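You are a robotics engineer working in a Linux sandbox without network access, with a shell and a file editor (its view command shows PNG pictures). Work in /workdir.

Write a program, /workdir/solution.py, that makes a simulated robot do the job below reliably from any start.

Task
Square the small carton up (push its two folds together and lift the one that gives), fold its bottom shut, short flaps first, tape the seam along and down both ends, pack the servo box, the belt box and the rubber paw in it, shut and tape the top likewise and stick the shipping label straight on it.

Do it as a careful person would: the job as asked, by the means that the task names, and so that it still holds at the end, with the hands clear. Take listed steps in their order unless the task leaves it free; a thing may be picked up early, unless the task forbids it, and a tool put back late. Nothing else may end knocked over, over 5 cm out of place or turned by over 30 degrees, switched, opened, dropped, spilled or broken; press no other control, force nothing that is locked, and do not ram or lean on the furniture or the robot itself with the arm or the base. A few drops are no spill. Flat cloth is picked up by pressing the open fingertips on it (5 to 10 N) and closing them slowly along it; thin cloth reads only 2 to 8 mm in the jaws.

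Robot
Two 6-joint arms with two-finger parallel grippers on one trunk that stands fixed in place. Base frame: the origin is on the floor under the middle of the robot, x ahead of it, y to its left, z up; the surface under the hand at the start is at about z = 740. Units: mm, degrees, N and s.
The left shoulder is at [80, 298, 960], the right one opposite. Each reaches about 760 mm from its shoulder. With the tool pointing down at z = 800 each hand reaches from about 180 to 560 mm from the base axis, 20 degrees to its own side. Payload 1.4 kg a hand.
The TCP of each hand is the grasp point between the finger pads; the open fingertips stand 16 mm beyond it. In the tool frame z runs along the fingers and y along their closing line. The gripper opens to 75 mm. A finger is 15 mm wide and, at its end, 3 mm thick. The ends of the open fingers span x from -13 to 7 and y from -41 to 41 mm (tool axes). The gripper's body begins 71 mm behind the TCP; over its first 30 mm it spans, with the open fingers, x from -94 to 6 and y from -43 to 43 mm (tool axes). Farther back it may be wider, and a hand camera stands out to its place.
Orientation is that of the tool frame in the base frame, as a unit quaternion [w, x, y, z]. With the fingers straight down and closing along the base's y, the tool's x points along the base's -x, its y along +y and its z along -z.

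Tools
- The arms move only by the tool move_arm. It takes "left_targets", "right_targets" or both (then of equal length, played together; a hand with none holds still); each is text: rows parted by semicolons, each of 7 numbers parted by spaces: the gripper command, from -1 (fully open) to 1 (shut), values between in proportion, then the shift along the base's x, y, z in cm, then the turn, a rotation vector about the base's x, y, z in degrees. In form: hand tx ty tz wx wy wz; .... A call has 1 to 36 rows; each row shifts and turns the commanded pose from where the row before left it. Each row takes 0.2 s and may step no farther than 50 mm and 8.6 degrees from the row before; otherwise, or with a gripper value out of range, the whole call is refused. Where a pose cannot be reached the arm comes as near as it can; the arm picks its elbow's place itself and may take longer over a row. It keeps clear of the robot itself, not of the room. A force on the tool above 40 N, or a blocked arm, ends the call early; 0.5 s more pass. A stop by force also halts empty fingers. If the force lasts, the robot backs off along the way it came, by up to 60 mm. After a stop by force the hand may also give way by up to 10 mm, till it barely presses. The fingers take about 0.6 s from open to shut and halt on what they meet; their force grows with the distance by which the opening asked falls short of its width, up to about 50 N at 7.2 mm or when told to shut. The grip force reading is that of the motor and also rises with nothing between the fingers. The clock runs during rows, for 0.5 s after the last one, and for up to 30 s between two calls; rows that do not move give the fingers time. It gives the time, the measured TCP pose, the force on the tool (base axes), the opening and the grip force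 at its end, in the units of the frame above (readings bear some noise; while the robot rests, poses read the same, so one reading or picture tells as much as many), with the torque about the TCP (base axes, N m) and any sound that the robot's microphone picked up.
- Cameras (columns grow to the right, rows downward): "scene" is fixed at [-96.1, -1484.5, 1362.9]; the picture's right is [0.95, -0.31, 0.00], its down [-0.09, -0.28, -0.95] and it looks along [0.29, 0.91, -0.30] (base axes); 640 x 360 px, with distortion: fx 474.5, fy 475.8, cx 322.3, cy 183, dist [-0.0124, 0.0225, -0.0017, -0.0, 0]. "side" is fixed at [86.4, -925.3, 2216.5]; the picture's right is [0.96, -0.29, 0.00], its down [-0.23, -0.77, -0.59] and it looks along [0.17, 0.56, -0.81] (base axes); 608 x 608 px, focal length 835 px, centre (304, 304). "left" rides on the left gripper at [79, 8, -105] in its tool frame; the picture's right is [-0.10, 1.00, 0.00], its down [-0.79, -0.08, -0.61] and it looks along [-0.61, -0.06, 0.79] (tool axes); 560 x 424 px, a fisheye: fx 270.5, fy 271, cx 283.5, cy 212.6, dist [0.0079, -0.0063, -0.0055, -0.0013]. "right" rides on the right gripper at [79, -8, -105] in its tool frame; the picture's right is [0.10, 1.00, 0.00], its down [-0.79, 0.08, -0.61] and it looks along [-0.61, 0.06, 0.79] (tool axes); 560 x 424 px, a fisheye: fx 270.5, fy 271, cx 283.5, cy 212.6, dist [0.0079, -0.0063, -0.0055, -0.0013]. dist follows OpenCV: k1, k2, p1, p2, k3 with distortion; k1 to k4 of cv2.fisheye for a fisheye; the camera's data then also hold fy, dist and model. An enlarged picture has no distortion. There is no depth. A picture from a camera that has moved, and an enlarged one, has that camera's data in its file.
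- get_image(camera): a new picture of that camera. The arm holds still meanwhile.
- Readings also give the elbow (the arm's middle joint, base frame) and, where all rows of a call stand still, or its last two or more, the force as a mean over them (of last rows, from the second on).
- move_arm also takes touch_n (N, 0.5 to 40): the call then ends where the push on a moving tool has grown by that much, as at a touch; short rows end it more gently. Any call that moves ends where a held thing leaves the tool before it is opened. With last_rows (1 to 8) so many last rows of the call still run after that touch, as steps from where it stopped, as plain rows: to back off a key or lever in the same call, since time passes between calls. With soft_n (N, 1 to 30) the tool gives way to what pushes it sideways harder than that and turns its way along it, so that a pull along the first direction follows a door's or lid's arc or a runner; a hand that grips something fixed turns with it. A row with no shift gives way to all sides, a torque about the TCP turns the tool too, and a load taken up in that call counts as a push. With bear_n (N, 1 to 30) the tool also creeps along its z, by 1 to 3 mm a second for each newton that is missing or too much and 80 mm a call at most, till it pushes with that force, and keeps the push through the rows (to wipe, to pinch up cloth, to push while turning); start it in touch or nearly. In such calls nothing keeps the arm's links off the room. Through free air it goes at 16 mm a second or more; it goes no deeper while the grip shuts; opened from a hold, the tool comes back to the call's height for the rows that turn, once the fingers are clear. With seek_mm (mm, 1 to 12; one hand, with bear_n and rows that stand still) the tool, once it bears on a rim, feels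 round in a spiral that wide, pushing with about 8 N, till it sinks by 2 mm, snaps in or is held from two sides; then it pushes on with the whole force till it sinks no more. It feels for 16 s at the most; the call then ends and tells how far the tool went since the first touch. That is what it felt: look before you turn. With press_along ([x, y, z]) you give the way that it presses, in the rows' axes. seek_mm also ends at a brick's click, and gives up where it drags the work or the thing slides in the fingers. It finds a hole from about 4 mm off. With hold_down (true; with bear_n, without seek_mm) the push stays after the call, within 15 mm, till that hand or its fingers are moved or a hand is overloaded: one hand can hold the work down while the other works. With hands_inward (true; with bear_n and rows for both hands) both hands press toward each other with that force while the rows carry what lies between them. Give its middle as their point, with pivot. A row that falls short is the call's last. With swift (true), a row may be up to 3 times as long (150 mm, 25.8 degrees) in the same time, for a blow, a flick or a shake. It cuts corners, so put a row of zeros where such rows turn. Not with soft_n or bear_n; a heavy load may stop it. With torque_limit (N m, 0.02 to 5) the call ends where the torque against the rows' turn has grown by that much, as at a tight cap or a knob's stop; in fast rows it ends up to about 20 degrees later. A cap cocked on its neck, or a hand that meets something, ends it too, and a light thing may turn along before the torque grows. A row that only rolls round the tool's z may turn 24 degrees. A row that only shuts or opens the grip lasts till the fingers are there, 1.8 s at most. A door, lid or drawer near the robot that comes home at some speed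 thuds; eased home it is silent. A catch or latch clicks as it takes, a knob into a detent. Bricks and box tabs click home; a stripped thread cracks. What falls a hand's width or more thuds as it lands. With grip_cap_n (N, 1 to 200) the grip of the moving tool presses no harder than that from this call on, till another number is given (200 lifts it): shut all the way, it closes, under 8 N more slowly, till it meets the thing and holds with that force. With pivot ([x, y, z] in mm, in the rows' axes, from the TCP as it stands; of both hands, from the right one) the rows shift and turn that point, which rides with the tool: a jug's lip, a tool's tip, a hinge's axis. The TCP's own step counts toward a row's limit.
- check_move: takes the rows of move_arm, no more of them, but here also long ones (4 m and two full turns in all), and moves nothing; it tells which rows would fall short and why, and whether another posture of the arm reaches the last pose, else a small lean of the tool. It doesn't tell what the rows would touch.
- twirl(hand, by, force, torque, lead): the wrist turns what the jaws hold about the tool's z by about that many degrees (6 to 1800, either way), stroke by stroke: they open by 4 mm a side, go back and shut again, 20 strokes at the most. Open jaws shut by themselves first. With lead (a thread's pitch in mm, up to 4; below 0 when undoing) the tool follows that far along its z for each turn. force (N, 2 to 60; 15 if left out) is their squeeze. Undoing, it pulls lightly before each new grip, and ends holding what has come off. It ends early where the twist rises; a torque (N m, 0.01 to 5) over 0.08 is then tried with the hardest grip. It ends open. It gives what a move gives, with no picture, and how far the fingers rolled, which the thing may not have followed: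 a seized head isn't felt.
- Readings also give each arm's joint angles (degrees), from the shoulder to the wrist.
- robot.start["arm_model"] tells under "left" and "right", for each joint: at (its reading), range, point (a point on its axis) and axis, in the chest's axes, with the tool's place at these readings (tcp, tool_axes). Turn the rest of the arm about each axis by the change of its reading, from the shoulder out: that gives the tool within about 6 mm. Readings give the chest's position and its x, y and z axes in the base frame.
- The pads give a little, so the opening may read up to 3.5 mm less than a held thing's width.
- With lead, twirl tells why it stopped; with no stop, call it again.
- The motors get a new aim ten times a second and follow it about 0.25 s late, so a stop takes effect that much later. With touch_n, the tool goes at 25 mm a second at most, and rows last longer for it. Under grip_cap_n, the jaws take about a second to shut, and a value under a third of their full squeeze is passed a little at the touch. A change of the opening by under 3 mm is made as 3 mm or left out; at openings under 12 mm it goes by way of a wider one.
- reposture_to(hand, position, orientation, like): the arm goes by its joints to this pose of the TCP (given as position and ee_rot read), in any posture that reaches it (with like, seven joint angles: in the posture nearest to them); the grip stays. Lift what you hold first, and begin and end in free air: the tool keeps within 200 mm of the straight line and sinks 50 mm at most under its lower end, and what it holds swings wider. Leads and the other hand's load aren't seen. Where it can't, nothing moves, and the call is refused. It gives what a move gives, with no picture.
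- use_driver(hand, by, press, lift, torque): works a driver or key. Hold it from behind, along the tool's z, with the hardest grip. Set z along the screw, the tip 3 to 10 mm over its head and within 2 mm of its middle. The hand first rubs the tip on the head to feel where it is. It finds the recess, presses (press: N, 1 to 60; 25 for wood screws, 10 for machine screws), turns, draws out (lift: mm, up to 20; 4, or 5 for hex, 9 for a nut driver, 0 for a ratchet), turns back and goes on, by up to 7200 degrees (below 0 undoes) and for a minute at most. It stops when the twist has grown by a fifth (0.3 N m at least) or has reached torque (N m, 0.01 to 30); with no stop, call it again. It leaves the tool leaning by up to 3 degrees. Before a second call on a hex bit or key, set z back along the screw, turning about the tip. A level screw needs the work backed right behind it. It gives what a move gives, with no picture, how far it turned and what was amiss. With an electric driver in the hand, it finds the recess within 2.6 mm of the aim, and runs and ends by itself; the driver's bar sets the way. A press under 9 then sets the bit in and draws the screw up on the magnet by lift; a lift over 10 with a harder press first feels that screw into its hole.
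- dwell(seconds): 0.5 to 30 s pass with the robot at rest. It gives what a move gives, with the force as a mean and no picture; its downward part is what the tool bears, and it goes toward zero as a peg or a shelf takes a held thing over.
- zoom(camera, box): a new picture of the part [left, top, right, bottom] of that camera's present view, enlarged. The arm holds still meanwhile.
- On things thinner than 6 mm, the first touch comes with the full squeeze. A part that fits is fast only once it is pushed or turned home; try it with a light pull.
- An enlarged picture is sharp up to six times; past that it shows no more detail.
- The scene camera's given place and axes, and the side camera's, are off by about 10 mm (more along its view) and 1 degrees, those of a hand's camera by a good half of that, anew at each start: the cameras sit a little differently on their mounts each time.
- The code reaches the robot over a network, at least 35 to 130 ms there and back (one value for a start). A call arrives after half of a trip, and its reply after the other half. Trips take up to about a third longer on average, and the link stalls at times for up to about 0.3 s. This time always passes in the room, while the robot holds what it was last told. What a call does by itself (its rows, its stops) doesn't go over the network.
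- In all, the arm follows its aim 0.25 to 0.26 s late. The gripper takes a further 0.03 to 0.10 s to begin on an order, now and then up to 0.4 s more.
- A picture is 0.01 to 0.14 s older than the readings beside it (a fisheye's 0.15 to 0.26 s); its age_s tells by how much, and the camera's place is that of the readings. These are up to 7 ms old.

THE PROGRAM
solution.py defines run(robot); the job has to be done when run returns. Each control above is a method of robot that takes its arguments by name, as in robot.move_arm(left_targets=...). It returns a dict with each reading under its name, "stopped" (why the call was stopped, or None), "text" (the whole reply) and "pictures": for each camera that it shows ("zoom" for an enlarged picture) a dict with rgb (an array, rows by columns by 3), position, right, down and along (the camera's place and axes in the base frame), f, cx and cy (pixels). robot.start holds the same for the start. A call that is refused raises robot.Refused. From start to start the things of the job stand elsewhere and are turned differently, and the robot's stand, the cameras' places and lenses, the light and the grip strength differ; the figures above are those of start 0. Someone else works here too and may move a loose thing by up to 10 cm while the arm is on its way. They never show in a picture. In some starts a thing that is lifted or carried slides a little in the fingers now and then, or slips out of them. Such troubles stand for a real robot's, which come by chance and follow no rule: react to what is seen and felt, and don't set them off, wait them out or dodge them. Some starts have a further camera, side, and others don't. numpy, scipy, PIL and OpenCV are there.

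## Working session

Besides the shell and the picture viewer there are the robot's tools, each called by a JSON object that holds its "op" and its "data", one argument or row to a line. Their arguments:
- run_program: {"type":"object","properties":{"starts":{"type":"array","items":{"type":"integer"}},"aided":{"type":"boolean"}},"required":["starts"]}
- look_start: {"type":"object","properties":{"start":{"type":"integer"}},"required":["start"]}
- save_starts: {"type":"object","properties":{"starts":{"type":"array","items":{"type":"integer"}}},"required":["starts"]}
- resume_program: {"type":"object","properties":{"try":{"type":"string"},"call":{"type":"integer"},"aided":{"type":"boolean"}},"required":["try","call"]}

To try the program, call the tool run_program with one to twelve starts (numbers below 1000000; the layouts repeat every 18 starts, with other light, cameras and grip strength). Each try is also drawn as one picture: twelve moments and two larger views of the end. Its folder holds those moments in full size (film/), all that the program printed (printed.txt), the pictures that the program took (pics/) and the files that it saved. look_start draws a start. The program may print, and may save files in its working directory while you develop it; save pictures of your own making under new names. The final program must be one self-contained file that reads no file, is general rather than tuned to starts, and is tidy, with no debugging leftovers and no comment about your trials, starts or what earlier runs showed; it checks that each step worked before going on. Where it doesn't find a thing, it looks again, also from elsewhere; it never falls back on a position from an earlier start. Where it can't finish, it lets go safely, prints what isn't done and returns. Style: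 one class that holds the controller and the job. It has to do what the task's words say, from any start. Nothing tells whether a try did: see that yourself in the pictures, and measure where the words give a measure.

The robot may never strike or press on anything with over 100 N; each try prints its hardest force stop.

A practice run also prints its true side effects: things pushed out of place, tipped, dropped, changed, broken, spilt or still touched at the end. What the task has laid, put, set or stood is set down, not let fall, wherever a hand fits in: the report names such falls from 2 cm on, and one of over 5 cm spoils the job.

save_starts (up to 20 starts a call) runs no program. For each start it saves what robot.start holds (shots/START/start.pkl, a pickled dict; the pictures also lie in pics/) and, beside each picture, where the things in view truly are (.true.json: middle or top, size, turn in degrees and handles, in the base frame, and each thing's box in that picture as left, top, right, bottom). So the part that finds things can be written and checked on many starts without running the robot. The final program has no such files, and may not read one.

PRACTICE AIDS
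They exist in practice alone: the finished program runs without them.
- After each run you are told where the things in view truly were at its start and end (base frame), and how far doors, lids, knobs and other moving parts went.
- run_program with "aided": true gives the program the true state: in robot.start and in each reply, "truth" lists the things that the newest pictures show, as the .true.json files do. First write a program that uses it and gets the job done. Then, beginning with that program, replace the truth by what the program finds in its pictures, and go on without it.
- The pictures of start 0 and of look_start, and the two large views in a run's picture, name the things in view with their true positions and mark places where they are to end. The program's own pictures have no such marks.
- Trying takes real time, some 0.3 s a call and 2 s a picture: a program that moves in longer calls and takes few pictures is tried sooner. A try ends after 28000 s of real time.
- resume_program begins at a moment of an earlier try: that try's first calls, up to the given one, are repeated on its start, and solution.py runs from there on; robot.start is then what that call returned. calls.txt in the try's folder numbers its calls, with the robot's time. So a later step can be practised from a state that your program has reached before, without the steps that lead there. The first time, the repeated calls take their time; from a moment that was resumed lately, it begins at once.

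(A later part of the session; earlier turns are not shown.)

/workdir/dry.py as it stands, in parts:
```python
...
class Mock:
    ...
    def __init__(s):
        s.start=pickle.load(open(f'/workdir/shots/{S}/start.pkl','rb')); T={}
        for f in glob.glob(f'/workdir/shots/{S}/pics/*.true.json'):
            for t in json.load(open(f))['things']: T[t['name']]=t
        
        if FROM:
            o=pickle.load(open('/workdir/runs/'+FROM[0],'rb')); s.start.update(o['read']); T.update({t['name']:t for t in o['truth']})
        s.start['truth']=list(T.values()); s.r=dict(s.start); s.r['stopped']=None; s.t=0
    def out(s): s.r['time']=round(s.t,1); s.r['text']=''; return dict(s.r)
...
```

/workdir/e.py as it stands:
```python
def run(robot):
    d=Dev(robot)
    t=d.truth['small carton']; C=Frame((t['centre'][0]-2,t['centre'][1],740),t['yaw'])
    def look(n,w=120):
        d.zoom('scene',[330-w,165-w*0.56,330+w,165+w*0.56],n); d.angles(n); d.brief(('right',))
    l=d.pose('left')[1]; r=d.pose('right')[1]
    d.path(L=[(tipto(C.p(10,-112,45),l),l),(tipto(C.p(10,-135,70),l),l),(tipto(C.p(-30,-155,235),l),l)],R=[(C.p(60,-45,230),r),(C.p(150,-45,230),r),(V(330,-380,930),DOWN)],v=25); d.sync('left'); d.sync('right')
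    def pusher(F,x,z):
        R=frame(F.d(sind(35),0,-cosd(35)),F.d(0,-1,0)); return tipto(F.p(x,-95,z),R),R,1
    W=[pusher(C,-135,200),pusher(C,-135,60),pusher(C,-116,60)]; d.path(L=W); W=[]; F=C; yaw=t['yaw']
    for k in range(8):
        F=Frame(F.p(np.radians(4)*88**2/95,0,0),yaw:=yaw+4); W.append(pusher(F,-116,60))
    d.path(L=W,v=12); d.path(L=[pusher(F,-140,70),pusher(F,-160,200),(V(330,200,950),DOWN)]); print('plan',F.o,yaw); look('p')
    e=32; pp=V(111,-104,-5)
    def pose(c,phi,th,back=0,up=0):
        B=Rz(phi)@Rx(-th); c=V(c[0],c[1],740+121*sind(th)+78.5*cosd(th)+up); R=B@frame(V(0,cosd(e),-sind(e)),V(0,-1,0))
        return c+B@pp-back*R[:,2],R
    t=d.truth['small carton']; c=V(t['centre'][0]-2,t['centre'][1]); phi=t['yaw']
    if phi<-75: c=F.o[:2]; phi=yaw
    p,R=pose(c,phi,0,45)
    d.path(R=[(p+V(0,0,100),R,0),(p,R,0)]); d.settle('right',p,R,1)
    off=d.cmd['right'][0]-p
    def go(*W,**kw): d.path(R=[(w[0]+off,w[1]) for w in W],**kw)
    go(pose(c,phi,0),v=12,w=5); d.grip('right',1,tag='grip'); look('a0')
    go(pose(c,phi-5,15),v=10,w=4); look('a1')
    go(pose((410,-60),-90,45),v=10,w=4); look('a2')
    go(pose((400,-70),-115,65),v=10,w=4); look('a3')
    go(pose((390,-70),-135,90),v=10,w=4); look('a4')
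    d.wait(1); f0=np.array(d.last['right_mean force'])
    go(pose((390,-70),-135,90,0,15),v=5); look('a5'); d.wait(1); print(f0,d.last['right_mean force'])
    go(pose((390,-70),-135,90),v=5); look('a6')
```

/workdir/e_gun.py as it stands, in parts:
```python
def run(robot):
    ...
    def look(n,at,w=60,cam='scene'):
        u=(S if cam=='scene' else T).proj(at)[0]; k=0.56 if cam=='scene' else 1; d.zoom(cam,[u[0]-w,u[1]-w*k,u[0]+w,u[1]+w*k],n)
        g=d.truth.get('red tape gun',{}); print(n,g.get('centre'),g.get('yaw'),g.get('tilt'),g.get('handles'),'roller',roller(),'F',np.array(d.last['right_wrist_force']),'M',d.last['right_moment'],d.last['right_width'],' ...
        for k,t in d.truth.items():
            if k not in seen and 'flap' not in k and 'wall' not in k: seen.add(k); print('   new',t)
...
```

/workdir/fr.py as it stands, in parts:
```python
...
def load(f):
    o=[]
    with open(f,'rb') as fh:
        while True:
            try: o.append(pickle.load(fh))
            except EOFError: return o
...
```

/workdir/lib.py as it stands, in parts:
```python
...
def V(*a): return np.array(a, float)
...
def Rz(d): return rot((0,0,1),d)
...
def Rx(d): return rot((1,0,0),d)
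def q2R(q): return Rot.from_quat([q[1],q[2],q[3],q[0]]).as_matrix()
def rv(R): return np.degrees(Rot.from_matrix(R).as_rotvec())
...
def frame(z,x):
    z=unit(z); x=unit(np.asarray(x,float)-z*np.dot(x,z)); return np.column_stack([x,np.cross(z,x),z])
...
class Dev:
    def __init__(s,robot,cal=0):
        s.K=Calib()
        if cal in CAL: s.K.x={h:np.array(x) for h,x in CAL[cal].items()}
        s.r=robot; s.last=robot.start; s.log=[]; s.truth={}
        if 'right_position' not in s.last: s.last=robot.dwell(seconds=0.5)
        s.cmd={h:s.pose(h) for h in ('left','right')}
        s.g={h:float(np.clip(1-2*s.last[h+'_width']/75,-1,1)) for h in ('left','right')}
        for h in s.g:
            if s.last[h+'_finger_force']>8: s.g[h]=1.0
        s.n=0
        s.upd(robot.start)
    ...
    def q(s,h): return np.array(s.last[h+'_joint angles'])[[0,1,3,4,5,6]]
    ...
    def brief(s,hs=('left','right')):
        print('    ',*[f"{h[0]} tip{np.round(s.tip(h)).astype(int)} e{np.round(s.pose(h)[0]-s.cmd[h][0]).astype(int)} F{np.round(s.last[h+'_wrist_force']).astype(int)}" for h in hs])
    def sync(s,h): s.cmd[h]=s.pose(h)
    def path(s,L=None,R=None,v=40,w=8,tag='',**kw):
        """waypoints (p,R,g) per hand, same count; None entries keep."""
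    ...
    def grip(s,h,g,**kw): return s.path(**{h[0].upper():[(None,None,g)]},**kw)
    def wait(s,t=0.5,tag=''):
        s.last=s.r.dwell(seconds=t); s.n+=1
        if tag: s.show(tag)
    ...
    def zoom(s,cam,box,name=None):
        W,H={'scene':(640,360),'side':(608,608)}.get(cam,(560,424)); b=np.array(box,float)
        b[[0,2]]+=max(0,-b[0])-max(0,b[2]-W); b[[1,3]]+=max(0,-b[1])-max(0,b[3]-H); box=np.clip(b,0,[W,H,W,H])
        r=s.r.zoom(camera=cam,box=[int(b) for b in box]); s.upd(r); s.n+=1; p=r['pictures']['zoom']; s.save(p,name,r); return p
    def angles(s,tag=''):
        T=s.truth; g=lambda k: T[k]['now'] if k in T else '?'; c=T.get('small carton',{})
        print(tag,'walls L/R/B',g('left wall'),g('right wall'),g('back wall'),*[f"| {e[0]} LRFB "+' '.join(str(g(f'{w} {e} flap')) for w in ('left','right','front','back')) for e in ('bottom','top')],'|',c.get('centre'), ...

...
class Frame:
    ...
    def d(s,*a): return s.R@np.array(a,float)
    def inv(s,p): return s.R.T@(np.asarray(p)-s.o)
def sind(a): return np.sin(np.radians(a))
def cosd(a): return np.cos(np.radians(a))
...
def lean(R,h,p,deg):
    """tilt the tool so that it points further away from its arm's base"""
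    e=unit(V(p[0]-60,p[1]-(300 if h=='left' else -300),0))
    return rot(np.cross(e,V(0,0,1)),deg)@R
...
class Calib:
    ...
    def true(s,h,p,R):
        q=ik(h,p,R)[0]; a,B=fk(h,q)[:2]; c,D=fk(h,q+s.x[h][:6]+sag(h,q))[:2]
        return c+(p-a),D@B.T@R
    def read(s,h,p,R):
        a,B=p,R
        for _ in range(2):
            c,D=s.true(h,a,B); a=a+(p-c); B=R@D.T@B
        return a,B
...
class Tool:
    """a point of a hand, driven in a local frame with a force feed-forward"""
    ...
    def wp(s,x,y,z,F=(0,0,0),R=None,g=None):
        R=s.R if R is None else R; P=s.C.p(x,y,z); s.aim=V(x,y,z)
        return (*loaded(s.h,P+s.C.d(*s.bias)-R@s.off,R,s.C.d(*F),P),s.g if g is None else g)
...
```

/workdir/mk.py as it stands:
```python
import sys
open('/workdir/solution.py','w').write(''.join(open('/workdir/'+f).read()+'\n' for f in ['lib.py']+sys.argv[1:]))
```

{"op": "resume_program", "data": {
  "try": "021_start0",
  "call": 50,
  "aided": true
}}

```text
start 0: the program ran to its end; ended at 134 s after 24 calls; force stops 0; side effects: none; picture: runs/033_start0/film.png
truly, at the start (base frame, mm): small carton middle [419.0, -71.0, 742.0], turned -84.0 degrees; servo box middle [389.0, 236.0, 764.0], turned 114.0 degrees; small carton inside top [377.0, -75.0, 818.0], turned -84.0 degrees; belt box middle [294.0, 255.0, 761.0], turned 109.0 degrees; rubber paw middle [350.0, 333.0, 764.0], turned -69.0 degrees; shipping label middle [541.0, 209.0, 815.0], turned -98.0 degrees; order board middle [335.0, 271.0, 744.0], turned 111.0 degrees; small carton left bottom flap middle [334.0, -45.0, 748.0], turned to 0.0 degrees (shut 90.0, open 0.0); small carton front bottom flap middle [333.0, -80.0, 742.0], turned to 0.0 degrees (shut 90.0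, open 0.0); small carton left wall middle [416.0, -36.0, 748.0], turned to 2.0 degrees (shut 90.0, open 0.0); small carton back bottom flap middle [348.0, -229.0, 751.0], turned to 0.0 degrees (shut 90.0, open 0.0); label feeder middle [567.0, 205.0, 777.0], turned -98.0 degrees; small carton right bottom flap middle [356.0, -264.0, 744.0], turned to -0.0 degrees (shut 90.0, open 0.0); small carton back wall middle [434.0, -221.0, 751.0], turned to 178.0 degrees (shut 90.0, open 0.0); small carton left top flap middle [498.0, -28.0, 748.0], turned to 0.0 degrees (shut 90.0, open 0.0); small carton front top flap middle [505.0, -63.0, 742.0], turned to 0.0 degrees (shut 90.0, open 0.0)
truly, at the end (base frame, mm): small carton middle [447.0, -105.0, 742.0], turned -63.0 degrees; servo box middle [389.0, 236.0, 764.0], turned 114.0 degrees; small carton inside top [409.0, -125.0, 818.0], turned -63.0 degrees; belt box middle [294.0, 255.0, 761.0], turned 109.0 degrees; rubber paw middle [350.0, 333.0, 764.0], turned -69.0 degrees; shipping label middle [541.0, 209.0, 815.0], turned -98.0 degrees; small carton back bottom flap middle [392.0, -187.0, 888.0], turned to 0.1 degrees (shut 90.0, open 0.0); small carton left bottom flap middle [333.0, -66.0, 815.0], turned to 1.5 degrees (shut 90.0, open 0.0); small carton back wall middle [468.0, -147.0, 888.0], turned to 108.3 degrees (shut 90.0, open 0.0); small carton left wall middle [406.0, -27.0, 816.0], turned to 71.7 degrees (shut 90.0, open 0.0); order board middle [335.0, 271.0, 744.0], turned 111.0 degrees; small carton right bottom flap middle [435.0, -263.0, 814.0], turned to 1.3 degrees (shut 90.0, open 0.0); small carton front bottom flap middle [370.0, -145.0, 742.0], turned to 0.1 degrees (shut 90.0, open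 0.0); small carton back top flap middle [545.0, -107.0, 888.0], turned to 0.1 degrees (shut 90.0, open 0.0); small carton right wall middle [509.0, -226.0, 814.0], turned to 71.7 degrees (shut 90.0, open 0.0); small carton left top flap middle [479.0, 11.0, 816.0], turned to 0.0 degrees (shut 90.0, open 0.0)
truly, parts that move: small carton left bottom flap turns from 90 (shut) to 0 (open) degrees: 0 at the start, 0 to 1.7 on the way, 1.5 at the end; small carton front bottom flap turns from 90 (shut) to 0 (open) degrees: 0 at the start, -0.1 to 0.1 on the way, 0.1 at the end; small carton left wall turns from 90 (shut) to 0 (open) degrees: 2 at the start, 2 to 88.1 on the way, 71.7 at the end; small carton back bottom flap turns from 90 (shut) to 0 (open) degrees: 0 at the start, -0.6 to 0.1 on the way, 0.1 at the end; small carton right bottom flap turns from 90 (shut) to 0 (open) degrees: -0 at the start, -0 to 1.3 on the way, 1.3 at the end; small carton back wall turns from 90 (shut) to 0 (open) degrees: 178 at the start, 91.9 to 178 on the way, 108.3 at the end; small carton left top flap turns from 90 (shut) to 0 (open) degrees: 0 at the start, 0 to 0 on the way, 0 at the end; small carton front top flap turns from 90 (shut) to 0 (open) degrees: 0 at the start, 0 to 0.6 on the way, 0.6 at the end
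plan [ 446.6 -110.5  740. ] -53.0
p walls L/R/B 64.2 64.2 115.8 | b LRFB 1.5 1.3 -0.1 -0.6 | t LRFB 0.0 -0.0 ? 0.1 | [435.0, -109.0, 742.0] -67.0 0 call 5
     r tip[ 333 -378  918] e[ 0 -1  0] F[2 0 1]
grip t=118.0 | r p[ 375.3 -250.5  811. ] e[-3.7 -2.9  2.6] er[-0.1 -0.3 -0.4] F[-1.9 -0.1  1. ] w0.0
a0 walls L/R/B 64.4 64.4 115.6 | b LRFB 1.5 1.3 0.0 0.1 | t LRFB 0.0 -0.0 ? 0.1 | [441.0, -106.0, 742.0] -65.0 0 call 10
     r tip[ 388 -245  803] e[-4 -3  3] F[-2  0  1]
a1 walls L/R/B 66.4 66.4 113.6 | b LRFB 1.5 1.3 0.0 0.1 | t LRFB 0.0 -0.0 ? 0.1 | [446.0, -106.0, 742.0] -63.0 0 call 12
     r tip[ 374 -242  849] e[-5 -3 -4] F[ 1 -1 -3]
a2 walls L/R/B 71.7 71.7 108.3 | b LRFB 1.5 1.3 0.1 0.1 | t LRFB 0.0 -0.0 ? 0.1 | [447.0, -105.0, 742.0] -63.0 0 call 14
     r tip[ 332 -170  932] e[-3 -3  2] F[-2 -2 -1]
a3 walls L/R/B 71.7 71.7 108.3 | b LRFB 1.5 1.3 0.1 0.1 | t LRFB 0.0 -0.0 ? 0.1 | [447.0, -105.0, 742.0] -63.0 0 call 16
     r tip[ 304 -148  956] e[-2 -2  2] F[-4 -2 -2]
a4 walls L/R/B 71.7 71.7 108.3 | b LRFB 1.5 1.3 0.1 0.1 | t LRFB 0.0 -0.0 ? 0.1 | [447.0, -105.0, 742.0] -63.0 0 call 18
     r tip[ 301 -137  949] e[ 0 -2  3] F[0 0 0]
a5 walls L/R/B 71.7 71.7 108.3 | b LRFB 1.5 1.3 0.1 0.1 | t LRFB 0.0 -0.0 ? 0.1 | [447.0, -105.0, 742.0] -63.0 0 call 21
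     r tip[ 298 -137  961] e[-2 -2 -1] F[-2 -1 -2]
[-0.3  0.4  0.7] [-1.31, -0.39, -0.85]
a6 walls L/R/B 71.7 71.7 108.3 | b LRFB 1.5 1.3 0.1 0.1 | t LRFB 0.0 -0.0 ? 0.1 | [447.0, -105.0, 742.0] -63.0 0 call 24
     r tip[ 299 -138  950] e[-2 -3  4] F[2 0 1]
```

```bash
cd /workdir
sed -i "s/pusher(C,-135,60),pusher(C,-116,60)/pusher(C,-130,60),pusher(C,-128,14),pusher(C,-116,14)/; s/pusher(F,-116,60)/pusher(F,-116,14)/; s/pusher(F,-140,70)/pusher(F,-140,25)/; s/d.grip('right',1,tag='grip'); look('a0')/d.grip('right',1,tag='grip'); look('a0'); assert d.last['right_width']>0.5/; s/    if phi<-75: c=F.o\[:2\]; phi=yaw/    if phi<-80: c=F.o[:2]; phi=yaw\n    pp[0]+=70*cosd(max(60,d.truth['left wall']['now']))/" e.py; python3 mk.py e.py; python3 dry.py 0 021_start0/d.pkl
```

```text
DRY FAIL AssertionError()
   361 go(pose(c,phi,0),v=12,w=5); d.grip('right',1,tag='grip'); look('a0'); assert d.last['right_width']>0.5
```

{"op": "resume_program", "data": {
  "try": "021_start0",
  "call": 50,
  "aided": true
}}

```text
start 0: the program ran to its end; ended at 135 s after 24 calls; force stops 0; side effects: parcel right bottom is still touched; parcel back bottom is still touched; picture: runs/034_start0/film.png
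truly, at the start (base frame, mm): small carton middle [419.0, -71.0, 742.0], turned -84.0 degrees; servo box middle [389.0, 236.0, 764.0], turned 114.0 degrees; small carton inside top [377.0, -75.0, 818.0], turned -84.0 degrees; belt box middle [294.0, 255.0, 761.0], turned 109.0 degrees; rubber paw middle [350.0, 333.0, 764.0], turned -69.0 degrees; shipping label middle [541.0, 209.0, 815.0], turned -98.0 degrees; order board middle [335.0, 271.0, 744.0], turned 111.0 degrees; small carton left bottom flap middle [334.0, -45.0, 748.0], turned to 0.0 degrees (shut 90.0, open 0.0); small carton front bottom flap middle [333.0, -80.0, 742.0], turned to 0.0 degrees (shut 90.0, open 0.0); small carton left wall middle [416.0, -36.0, 748.0], turned to 2.0 degrees (shut 90.0, open 0.0); small carton back bottom flap middle [348.0, -229.0, 751.0], turned to 0.0 degrees (shut 90.0, open 0.0); label feeder middle [567.0, 205.0, 777.0], turned -98.0 degrees; small carton right bottom flap middle [356.0, -264.0, 744.0], turned to -0.0 degrees (shut 90.0, open 0.0); small carton back wall middle [434.0, -221.0, 751.0], turned to 178.0 degrees (shut 90.0, open 0.0); small carton left top flap middle [498.0, -28.0, 748.0], turned to 0.0 degrees (shut 90.0, open 0.0); small carton front top flap middle [505.0, -63.0, 742.0], turned to 0.0 degrees (shut 90.0, open 0.0)
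truly, at the end (base frame, mm): small carton middle [420.0, -66.0, 858.0], turned -123.0 degrees; servo box middle [389.0, 236.0, 764.0], turned 114.0 degrees; small carton inside top [459.0, -100.0, 928.0], turned -123.0 degrees; belt box middle [294.0, 255.0, 761.0], turned 109.0 degrees; rubber paw middle [350.0, 333.0, 764.0], turned -69.0 degrees; shipping label middle [541.0, 209.0, 815.0], turned -98.0 degrees; small carton right bottom flap middle [373.0, -198.0, 951.0], turned to 0.6 degrees (shut 90.0, open 0.0); small carton right wall middle [407.0, -211.0, 877.0], turned to 78.8 degrees (shut 90.0, open 0.0); small carton back bottom flap middle [480.0, -156.0, 996.0], turned to 0.1 degrees (shut 90.0, open 0.0); small carton front bottom flap middle [385.0, -53.0, 935.0], turned to 0.6 degrees (shut 90.0, open 0.0); small carton back wall middle [515.0, -169.0, 919.0], turned to 101.2 degrees (shut 90.0, open 0.0); small carton right top flap middle [440.0, -223.0, 802.0], turned to 0.2 degrees (shut 90.0, open 0.0); small carton left bottom flap middle [494.0, -12.0, 974.0], turned to 1.3 degrees (shut 90.0, open 0.0); order board middle [335.0, 271.0, 744.0], turned 111.0 degrees; small carton back top flap middle [550.0, -183.0, 841.0], turned to 0.1 degrees (shut 90.0, open 0.0); small carton front top flap middle [459.0, -82.0, 783.0], turned to 8.9 degrees (shut 90.0, open 0.0)
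truly, parts that move: small carton left bottom flap turns from 90 (shut) to 0 (open) degrees: 0 at the start, 0 to 1.7 on the way, 1.3 at the end; small carton front bottom flap turns from 90 (shut) to 0 (open) degrees: 0 at the start, -0.1 to 0.6 on the way, 0.6 at the end; small carton left wall turns from 90 (shut) to 0 (open) degrees: 2 at the start, 2 to 90.6 on the way, 82.4 at the end; small carton back bottom flap turns from 90 (shut) to 0 (open) degrees: 0 at the start, -0.6 to 0.4 on the way, 0.1 at the end; small carton right bottom flap turns from 90 (shut) to 0 (open) degrees: -0 at the start, -1.2 to 1.3 on the way, 0.6 at the end; small carton back wall turns from 90 (shut) to 0 (open) degrees: 178 at the start, 89.4 to 178 on the way, 101.2 at the end; small carton left top flap turns from 90 (shut) to 0 (open) degrees: 0 at the start, 0 to 0 on the way, 0 at the end; small carton front top flap turns from 90 (shut) to 0 (open) degrees: 0 at the start, 0 to 8.9 on the way, 8.9 at the end
plan [ 446.6 -110.5  740. ] -53.0
p walls L/R/B 77.3 77.3 102.7 | b LRFB 0.3 1.3 0.0 -0.6 | t LRFB 0.0 -0.0 ? 0.1 | [442.0, -123.0, 742.0] -60.0 0 call 5
     r tip[ 334 -377  917] e[0 0 0] F[2 0 2]
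grip t=118.6 | r p[ 405.3 -283.3  811.2] e[-5.5 -1.4  3.9] er[ 0.6 -0.1  0.2] F[-3.6 -0.3  2.5] w2.6
a0 walls L/R/B 77.3 90.2 89.8 | b LRFB 1.3 0.9 0.6 0.4 | t LRFB 0.0 -0.0 0.6 0.1 | [454.0, -127.0, 742.0] -58.0 1 call 10
     r tip[ 417 -276  803] e[-5 -1  4] F[-4  0  2]
a1 walls L/R/B 77.3 89.8 90.2 | b LRFB 1.3 1.1 0.6 0.4 | t LRFB 0.0 -0.0 2.4 0.1 | [442.0, -135.0, 767.0] -63.0 13 call 12
     r tip[ 408 -273  853] e[-1  0  1] F[ 0 -1 -1]
a2 walls L/R/B 90.6 90.6 89.4 | b LRFB 1.3 -1.2 0.6 0.4 | t LRFB 0.0 -0.0 4.8 0.1 | [392.0, -76.0, 817.0] -92.0 41 call 14
     r tip[ 344 -185  936] e[ 8 -1  7] F[-1 -2 -2]
a3 walls L/R/B 82.4 82.4 97.6 | b LRFB 1.3 0.8 0.6 0.2 | t LRFB 0.0 0.1 4.8 0.1 | [377.0, -55.0, 835.0] -107.0 55 call 16
     r tip[ 325 -163  961] e[24 -2  8] F[-1  0  2]
a4 walls L/R/B 82.4 78.9 101.1 | b LRFB 1.3 0.7 0.6 0.1 | t LRFB 0.0 0.1 8.7 0.1 | [419.0, -66.0, 858.0] -123.0 65 call 18
     r tip[ 347 -180  965] e[ 53 -30  21] F[ 2 -7 22]
a5 walls L/R/B 82.4 78.8 101.2 | b LRFB 1.3 0.6 0.6 0.1 | t LRFB 0.0 0.2 8.9 0.1 | [421.0, -66.0, 857.0] -123.0 65 call 21
     r tip[ 349 -179  969] e[ 55 -30  10] F[ 3 -6 17]
[ 2.8 -7.  22.6] [2.84, -6.57, 16.57]
a6 walls L/R/B 82.4 78.8 101.2 | b LRFB 1.3 0.6 0.6 0.1 | t LRFB 0.0 0.2 8.9 0.1 | [420.0, -66.0, 858.0] -123.0 65 call 24
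     r tip[ 347 -179  964] e[ 53 -30  21] F[ 3 -8 24]
```

```bash
cd /workdir; python3 - <<'E'
exec(open('lib.py').read())
o=pickle.load(open('runs/034_start0/a4.pkl','rb')); R=q2R(o['read']['right_ee_rot']); print(R[:,2],R[:,1],o['read']['right_moment'])
B=Rz(-135)@Rx(-90); print(rv(R@(B@frame(V(0,cosd(32),-sind(32)),V(0,-1,0))).T))
s=open('e.py').read()
a=s.index("    go(pose(c,phi-5,15)")
s=s[:a]+"""    go(pose(c,phi-5,15,0,8),v=10,w=4); look('a1')
    go(pose((400,-80),-85,45,0,20),v=10,w=4); look('a2')
    go(pose((380,-80),-110,70,0,20),v=10,w=4); look('a3')
    go(pose((380,-80),-135,90,0,20),v=10,w=4); look('a4')
    d.wait(1); f0=np.array(d.last['right_mean force']); print(d.last['right_moment'])
    go(pose((380,-80),-135,90),v=5); look('a6'); d.wait(1); print(f0,d.last['right_mean force'])
"""
s=s.replace("; assert d.last['right_width']>0.5","")
open('e.py','w').write(s)
E
python3 mk.py e.py; python3 dry.py 0 021_start0/d.pkl -g | tail -1 | cut -c200-
```

```text
[-0.   0.3 -1. ] [0.7 0.7 0.2] [-1.88, -1.9, -0.42]
[ -7.2 -22.1   1.6]
 378 182 60 19 29 65 | 9: 306 182 130 19 26 65 | 10: 296 182 182 19 0 65
```

{"op": "resume_program", "data": {
  "try": "021_start0",
  "call": 50,
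  "aided": true
}}

```text
start 0: the program ran to its end; ended at 135 s after 22 calls; force stops 0; side effects: parcel right bottom is still touched; parcel back bottom is still touched; picture: runs/035_start0/film.png
truly, at the start (base frame, mm): small carton middle [419.0, -71.0, 742.0], turned -84.0 degrees; servo box middle [389.0, 236.0, 764.0], turned 114.0 degrees; small carton inside top [377.0, -75.0, 818.0], turned -84.0 degrees; belt box middle [294.0, 255.0, 761.0], turned 109.0 degrees; rubber paw middle [350.0, 333.0, 764.0], turned -69.0 degrees; shipping label middle [541.0, 209.0, 815.0], turned -98.0 degrees; order board middle [335.0, 271.0, 744.0], turned 111.0 degrees; small carton left bottom flap middle [334.0, -45.0, 748.0], turned to 0.0 degrees (shut 90.0, open 0.0); small carton front bottom flap middle [333.0, -80.0, 742.0], turned to 0.0 degrees (shut 90.0, open 0.0); small carton left wall middle [416.0, -36.0, 748.0], turned to 2.0 degrees (shut 90.0, open 0.0); small carton back bottom flap middle [348.0, -229.0, 751.0], turned to 0.0 degrees (shut 90.0, open 0.0); label feeder middle [567.0, 205.0, 777.0], turned -98.0 degrees; small carton right bottom flap middle [356.0, -264.0, 744.0], turned to -0.0 degrees (shut 90.0, open 0.0); small carton back wall middle [434.0, -221.0, 751.0], turned to 178.0 degrees (shut 90.0, open 0.0); small carton left top flap middle [498.0, -28.0, 748.0], turned to 0.0 degrees (shut 90.0, open 0.0); small carton front top flap middle [505.0, -63.0, 742.0], turned to 0.0 degrees (shut 90.0, open 0.0)
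truly, at the end (base frame, mm): small carton middle [309.0, -25.0, 862.0], turned -129.0 degrees; servo box middle [389.0, 236.0, 764.0], turned 114.0 degrees; small carton inside top [368.0, -73.0, 907.0], turned -129.0 degrees; belt box middle [294.0, 255.0, 761.0], turned 109.0 degrees; rubber paw middle [350.0, 333.0, 764.0], turned -69.0 degrees; shipping label middle [541.0, 209.0, 815.0], turned -98.0 degrees; small carton right bottom flap middle [289.0, -168.0, 944.0], turned to -0.8 degrees (shut 90.0, open 0.0); small carton right wall middle [293.0, -168.0, 862.0], turned to 82.5 degrees (shut 90.0, open 0.0); small carton back bottom flap middle [413.0, -136.0, 953.0], turned to 0.5 degrees (shut 90.0, open 0.0); small carton front bottom flap middle [306.0, -26.0, 949.0], turned to 0.5 degrees (shut 90.0, open 0.0); small carton back wall middle [416.0, -136.0, 866.0], turned to 97.5 degrees (shut 90.0, open 0.0); small carton right top flap middle [296.0, -168.0, 779.0], turned to -0.1 degrees (shut 90.0, open 0.0); small carton left bottom flap middle [429.0, 6.0, 949.0], turned to 1.3 degrees (shut 90.0, open 0.0); order board middle [335.0, 271.0, 744.0], turned 111.0 degrees; small carton left wall middle [433.0, 7.0, 867.0], turned to 82.5 degrees (shut 90.0, open 0.0); small carton back top flap middle [419.0, -136.0, 780.0], turned to 0.0 degrees (shut 90.0, open 0.0)
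truly, parts that move: small carton left bottom flap turns from 90 (shut) to 0 (open) degrees: 0 at the start, 0 to 1.7 on the way, 1.3 at the end; small carton front bottom flap turns from 90 (shut) to 0 (open) degrees: 0 at the start, -0.1 to 0.5 on the way, 0.5 at the end; small carton left wall turns from 90 (shut) to 0 (open) degrees: 2 at the start, 2 to 89.8 on the way, 82.5 at the end; small carton back bottom flap turns from 90 (shut) to 0 (open) degrees: 0 at the start, -0.6 to 0.5 on the way, 0.5 at the end; small carton right bottom flap turns from 90 (shut) to 0 (open) degrees: -0 at the start, -0.8 to 2.3 on the way, -0.8 at the end; small carton back wall turns from 90 (shut) to 0 (open) degrees: 178 at the start, 89.5 to 178 on the way, 97.5 at the end; small carton left top flap turns from 90 (shut) to 0 (open) degrees: 0 at the start, 0 to 0 on the way, 0 at the end; small carton front top flap turns from 90 (shut) to 0 (open) degrees: 0 at the start, 0 to 5.8 on the way, 5.8 at the end
plan [ 446.6 -110.5  740. ] -53.0
p walls L/R/B 77.3 77.3 102.7 | b LRFB 0.3 1.3 0.0 -0.6 | t LRFB 0.0 -0.0 ? 0.1 | [442.0, -123.0, 742.0] -60.0 0 call 5
     r tip[ 334 -377  917] e[0 0 0] F[2 0 2]
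grip t=118.6 | r p[ 407.5 -283.4  811.9] e[-3.3 -1.7  5.1] er[ 0.5 -0.7  0.2] F[-2.2 -0.2  2.6] w2.6
a0 walls L/R/B 77.3 90.5 89.5 | b LRFB 1.4 2.3 0.5 0.5 | t LRFB 0.0 -0.0 0.6 0.1 | [453.0, -128.0, 742.0] -57.0 0 call 10
     r tip[ 419 -277  804] e[-3 -2  5] F[-2  0  3]
a1 walls L/R/B 77.3 89.7 90.3 | b LRFB 1.3 1.2 0.5 0.5 | t LRFB 0.0 -0.0 2.2 0.1 | [437.0, -136.0, 770.0] -63.0 14 call 12
     r tip[ 406 -273  858] e[-3  0 -1] F[ 2 -1 -3]
a2 walls L/R/B 89.8 89.8 90.2 | b LRFB 1.3 -0.7 0.5 0.5 | t LRFB 0.0 -0.0 2.6 0.1 | [360.0, -101.0, 827.0] -86.0 44 call 14
     r tip[ 333 -212  950] e[-2 -3  1] F[-2 -2 -2]
a3 walls L/R/B 88.6 88.6 91.4 | b LRFB 1.3 -0.4 0.5 0.5 | t LRFB 0.0 -0.0 5.8 0.1 | [328.0, -72.0, 851.0] -108.0 66 call 16
     r tip[ 303 -184  977] e[ 8 -2  3] F[2 1 2]
a4 walls L/R/B 82.5 82.5 97.5 | b LRFB 1.3 -0.8 0.5 0.5 | t LRFB 0.0 -0.1 5.8 0.1 | [313.0, -28.0, 864.0] -128.0 87 call 18
     r tip[ 281 -159  975] e[ 1 -2 11] F[ 0 -1  5]
[-0.19, -0.21, 0.03]
a6 walls L/R/B 82.5 82.5 97.5 | b LRFB 1.3 -0.8 0.5 0.5 | t LRFB 0.0 -0.1 5.8 0.1 | [309.0, -26.0, 862.0] -129.0 88 call 21
     r tip[ 278 -157  970] e[-1 -1 26] F[ 4 -4 14]
[ 0.7 -0.9  5.7] [4.01, -2.55, 14.14]
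```

```bash
cd /workdir; cp e.py e_stand.py; tail -3 runs/035_start0/calls.txt
cat >> lib.py <<'E'
def body(d):
    """frame of the standing carton from truth: x along x_c, origin on the table under its middle"""
    T=d.truth; P=lambda k: np.array(T[k]['centre'],float); t=T['small carton']
    if 'back wall' in T: c=(np.array(t['centre'])+P('back wall'))/2
    else: c=np.array(t['centre'])+Rz(t['yaw'])@V(0,76,0)
    return Frame((c[0]-2,c[1],740),t['yaw'])
E
cat > e.py <<'E'
def run(robot):
    d=Dev(robot)
    def look(n,w=120):
        d.zoom('scene',[320-w,160-w*0.56,320+w,160+w*0.56],n); d.angles(n); d.brief()
    p,R=d.pose('right')
    d.go('right',p+V(0,0,24),v=8); d.grip('right',-0.2); d.sync('right'); p,R=d.pose('right')
    d.path(R=[(p+V(0,0,30),lean(R,'right',p,20)),(V(330,-330,1000),frame(V(0.4,0,-1),V(-1,0,0)))]); look('a0')
    B=body(d); print(B.o)
    def hold(B,up=0):
        R=B.R@frame(V(0,sind(35),-cosd(35)),V(0,-1,0)); return B.p(-111,-25,226+up),R,None
    x=B.inv(d.truth['left bottom flap']['centre']); print(x); B=Frame(B.p(x[0]+111,x[1],0),d.truth['small carton']['yaw']+90-d.truth['left wall']['now'])
    d.path(L=[(*hold(B,50)[:2],-0.3)]); d.go('left',*hold(B)[:2],v=12); d.grip('left',1); print(d.last['left_width'])
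    B=Frame((385,0,740),-90); d.path(L=[hold(B,8),hold(B,-6)],v=15,w=4); look('a1')
    B=body(d); x=B.inv(d.truth['right bottom flap']['centre']); print(x)
    R=B.R@frame(V(-sind(25),0,-cosd(25)),V(0,-1,0)); T=Tool(d,'right',B,R,(0,0,16),1)
    def P(a,r=55,n=5): return T.wp(x[0]-r*sind(a)+n*cosd(a),x[1]-25,169+r*cosd(a)+n*sind(a))
    d.path(R=[T.wp(150,-25,250),P(-15)])
    for top in (30,60,90,115,140):
        d.path(R=[P(a) for a in np.linspace(max(-15,top-60),top,8)],v=8); look(f'b{top}')
        d.path(R=[P(a) for a in np.linspace(top,max(-15,top-60),6)],v=12); d.zoom('scene',[200,93,440,227]); print('   back to',d.truth['right bottom flap']['now'])
E
python3 mk.py e.py; python3 dry.py 0 035_start0/a6.pkl -g
```

```text
70 132.7 s move_arm
71 132.9 s zoom
72 134.5 s dwell
DRY FAIL RuntimeError('unreachable  right row 1/3 p=[ 284.  -163.6 1000. ] q=[ 8.1 14.  96.  88.5 63.8 49.2] m=-0.5')
   348 d.go('right',p+V(0,0,24),v=8); d.grip('right',-0.2); d.sync('right'); p,R=d.pose('right')
   136 return s.path(**{h[0].upper():[(p,R,g)]},**kw)
   92 if m<-0.5: raise RuntimeError(f'unreachable {tag} {h} row {j}/{N} p={p} q={q} m={m:.1f}')
call: armgap lowL lowR marginL marginR beam
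```

```bash
cd /workdir; cat > mk.py <<'E'
"""mk.py exp.py [RUN [call]] : solution.py = lib + exp; with RUN the commanded poses at that call are embedded"""
import sys,pickle,glob
pre='CMD0=None\n'
if len(sys.argv)>2:
    run=glob.glob(f'/workdir/runs/{sys.argv[2]}*')[0]; calls=[l.split() for l in open(run+'/calls.txt') if l[0].isdigit()]
    n=int(sys.argv[3]) if len(sys.argv)>3 else int(calls[-1][0]); t=[float(c[1]) for c in calls if int(c[0])==n][0]; L=[]
    with open(run+'/log.pkl','rb') as f:
        while True:
            try: L.append(pickle.load(f))
            except EOFError: break
    e=[x for x in L if x[2]['time']<=t+0.15][-1]; c=e[1]
    if e[2]['stopped']: print('note: stopped at that call')
    pre='CMD0=%r\n'%{h:(c[h][0].round(2).tolist(),c[h][1].round(5).tolist()) for h in c}
    pickle.dump(dict(read=e[2],cmd=c),open('/tmp/from.pk','wb')); print('resume',run[-10:],'call',n)
open('/workdir/solution.py','w').write(pre+open('/workdir/lib.py').read()+'\n'+open(sys.argv[1]).read())
E
python3 - <<'E'
s=open('lib.py').read()
s=s.replace("        s.cmd={h:s.pose(h) for h in ('left','right')}\n","        s.cmd={h:s.pose(h) for h in ('left','right')}\n        if CMD0: s.cmd={h:s.K.true(h,np.array(c[0]),Rot.from_matrix(c[1]).as_matrix()) for h,c in CMD0.items()}\n")
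open('lib.py','w').write(s)
s=open('dry.py').read()
s=s.replace("        s.start['truth']=list(T.values());","""            f=pickle.load(open('/tmp/from.pk','rb'))
            for h,(p,R) in f['cmd'].items(): q=Rot.from_matrix(R).as_quat(); s.start[h+'_position']=list(p); s.start[h+'_ee_rot']=[q[3],*q[:3]]
        s.start['truth']=list(T.values());""")
open('dry.py','w').write(s)
s=open('e.py').read()
s=s.replace("""    p,R=d.pose('right')
    d.go('right',p+V(0,0,24),v=8); d.grip('right',-0.2); d.sync('right'); p,R=d.pose('right')
    d.path(R=[(p+V(0,0,30),lean(R,'right',p,20)),""","""    p,R=d.cmd['right']; p=p+V(0,0,20)
    d.go('right',p,lean(R,'right',p,4),v=8); d.grip('right',-0.2)
    d.path(R=[(p+V(0,0,30),lean(R,'right',p,20)),""")
s=s.replace("    B=body(d); print(B.o)\n","    B=body(d); print(B.o)\n")
open('e.py','w').write(s)
E
python3 mk.py e.py 035; python3 dry.py 0 035_start0/a6.pkl -g
```

```text
resume 035_start0 call 72
dry ok, t=39
call: armgap lowL lowR marginL marginR beam
0: 317 182 182 19 5 65 | 1: 300 182 182 19 5 65 | 2: 294 182 182 19 8 65 | 3: 261 182 182 22 29 65 | 4: 261 182 182 45 29 65 | 5: 266 182 182 54 29 65 | 6: 276 182 182 47 29 65 | 7: 243 182 182 50 23 65 | 8: 206 182 182 50 33 65 | 9: 206 182 182 50 33 65 | 10: 186 182 182 50 34 65 | 11: 186 182 182 50 34 65 | 12: 178 182 175 50 35 65 | 13: 178 182 175 50 38 65 | 14: 178 182 151 50 40 65 | 15: 178 182 151 50 41 65 | 16: 178 182 130 50 36 65 | 17: 178 182 130 50 36 65
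```

```bash
cd /workdir && ls && cat e.py
```

```text
cal.py
cal0.pk
dry.py
e.py
e_gun.py
e_square.py
e_stand.py
fitk.py
fr.py
geo.py
kp.py
lib.py
m.sh
mk.py
mont.py
pics
runs
sfm.py
shots
solution.py
start0
t.py
top.py
v
def run(robot):
    d=Dev(robot)
    def look(n,w=120):
        d.zoom('scene',[320-w,160-w*0.56,320+w,160+w*0.56],n); d.angles(n); d.brief()
    p,R=d.cmd['right']; p=p+V(0,0,20)
    d.go('right',p,lean(R,'right',p,4),v=8); d.grip('right',-0.2)
    d.path(R=[(p+V(0,0,30),lean(R,'right',p,20)),(V(330,-330,1000),frame(V(0.4,0,-1),V(-1,0,0)))]); look('a0')
    B=body(d); print(B.o)
    def hold(B,up=0):
        R=B.R@frame(V(0,sind(35),-cosd(35)),V(0,-1,0)); return B.p(-111,-25,226+up),R,None
    x=B.inv(d.truth['left bottom flap']['centre']); print(x); B=Frame(B.p(x[0]+111,x[1],0),d.truth['small carton']['yaw']+90-d.truth['left wall']['now'])
    d.path(L=[(*hold(B,50)[:2],-0.3)]); d.go('left',*hold(B)[:2],v=12); d.grip('left',1); print(d.last['left_width'])
    B=Frame((385,0,740),-90); d.path(L=[hold(B,8),hold(B,-6)],v=15,w=4); look('a1')
    B=body(d); x=B.inv(d.truth['right bottom flap']['centre']); print(x)
    R=B.R@frame(V(-sind(25),0,-cosd(25)),V(0,-1,0)); T=Tool(d,'right',B,R,(0,0,16),1)
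    def P(a,r=55,n=5): return T.wp(x[0]-r*sind(a)+n*cosd(a),x[1]-25,169+r*cosd(a)+n*sind(a))
    d.path(R=[T.wp(150,-25,250),P(-15)])
    for top in (30,60,90,115,140):
        d.path(R=[P(a) for a in np.linspace(max(-15,top-60),top,8)],v=8); look(f'b{top}')
        d.path(R=[P(a) for a in np.linspace(top,max(-15,top-60),6)],v=12); d.zoom('scene',[200,93,440,227]); print('   back to',d.truth['right bottom flap']['now'])
```

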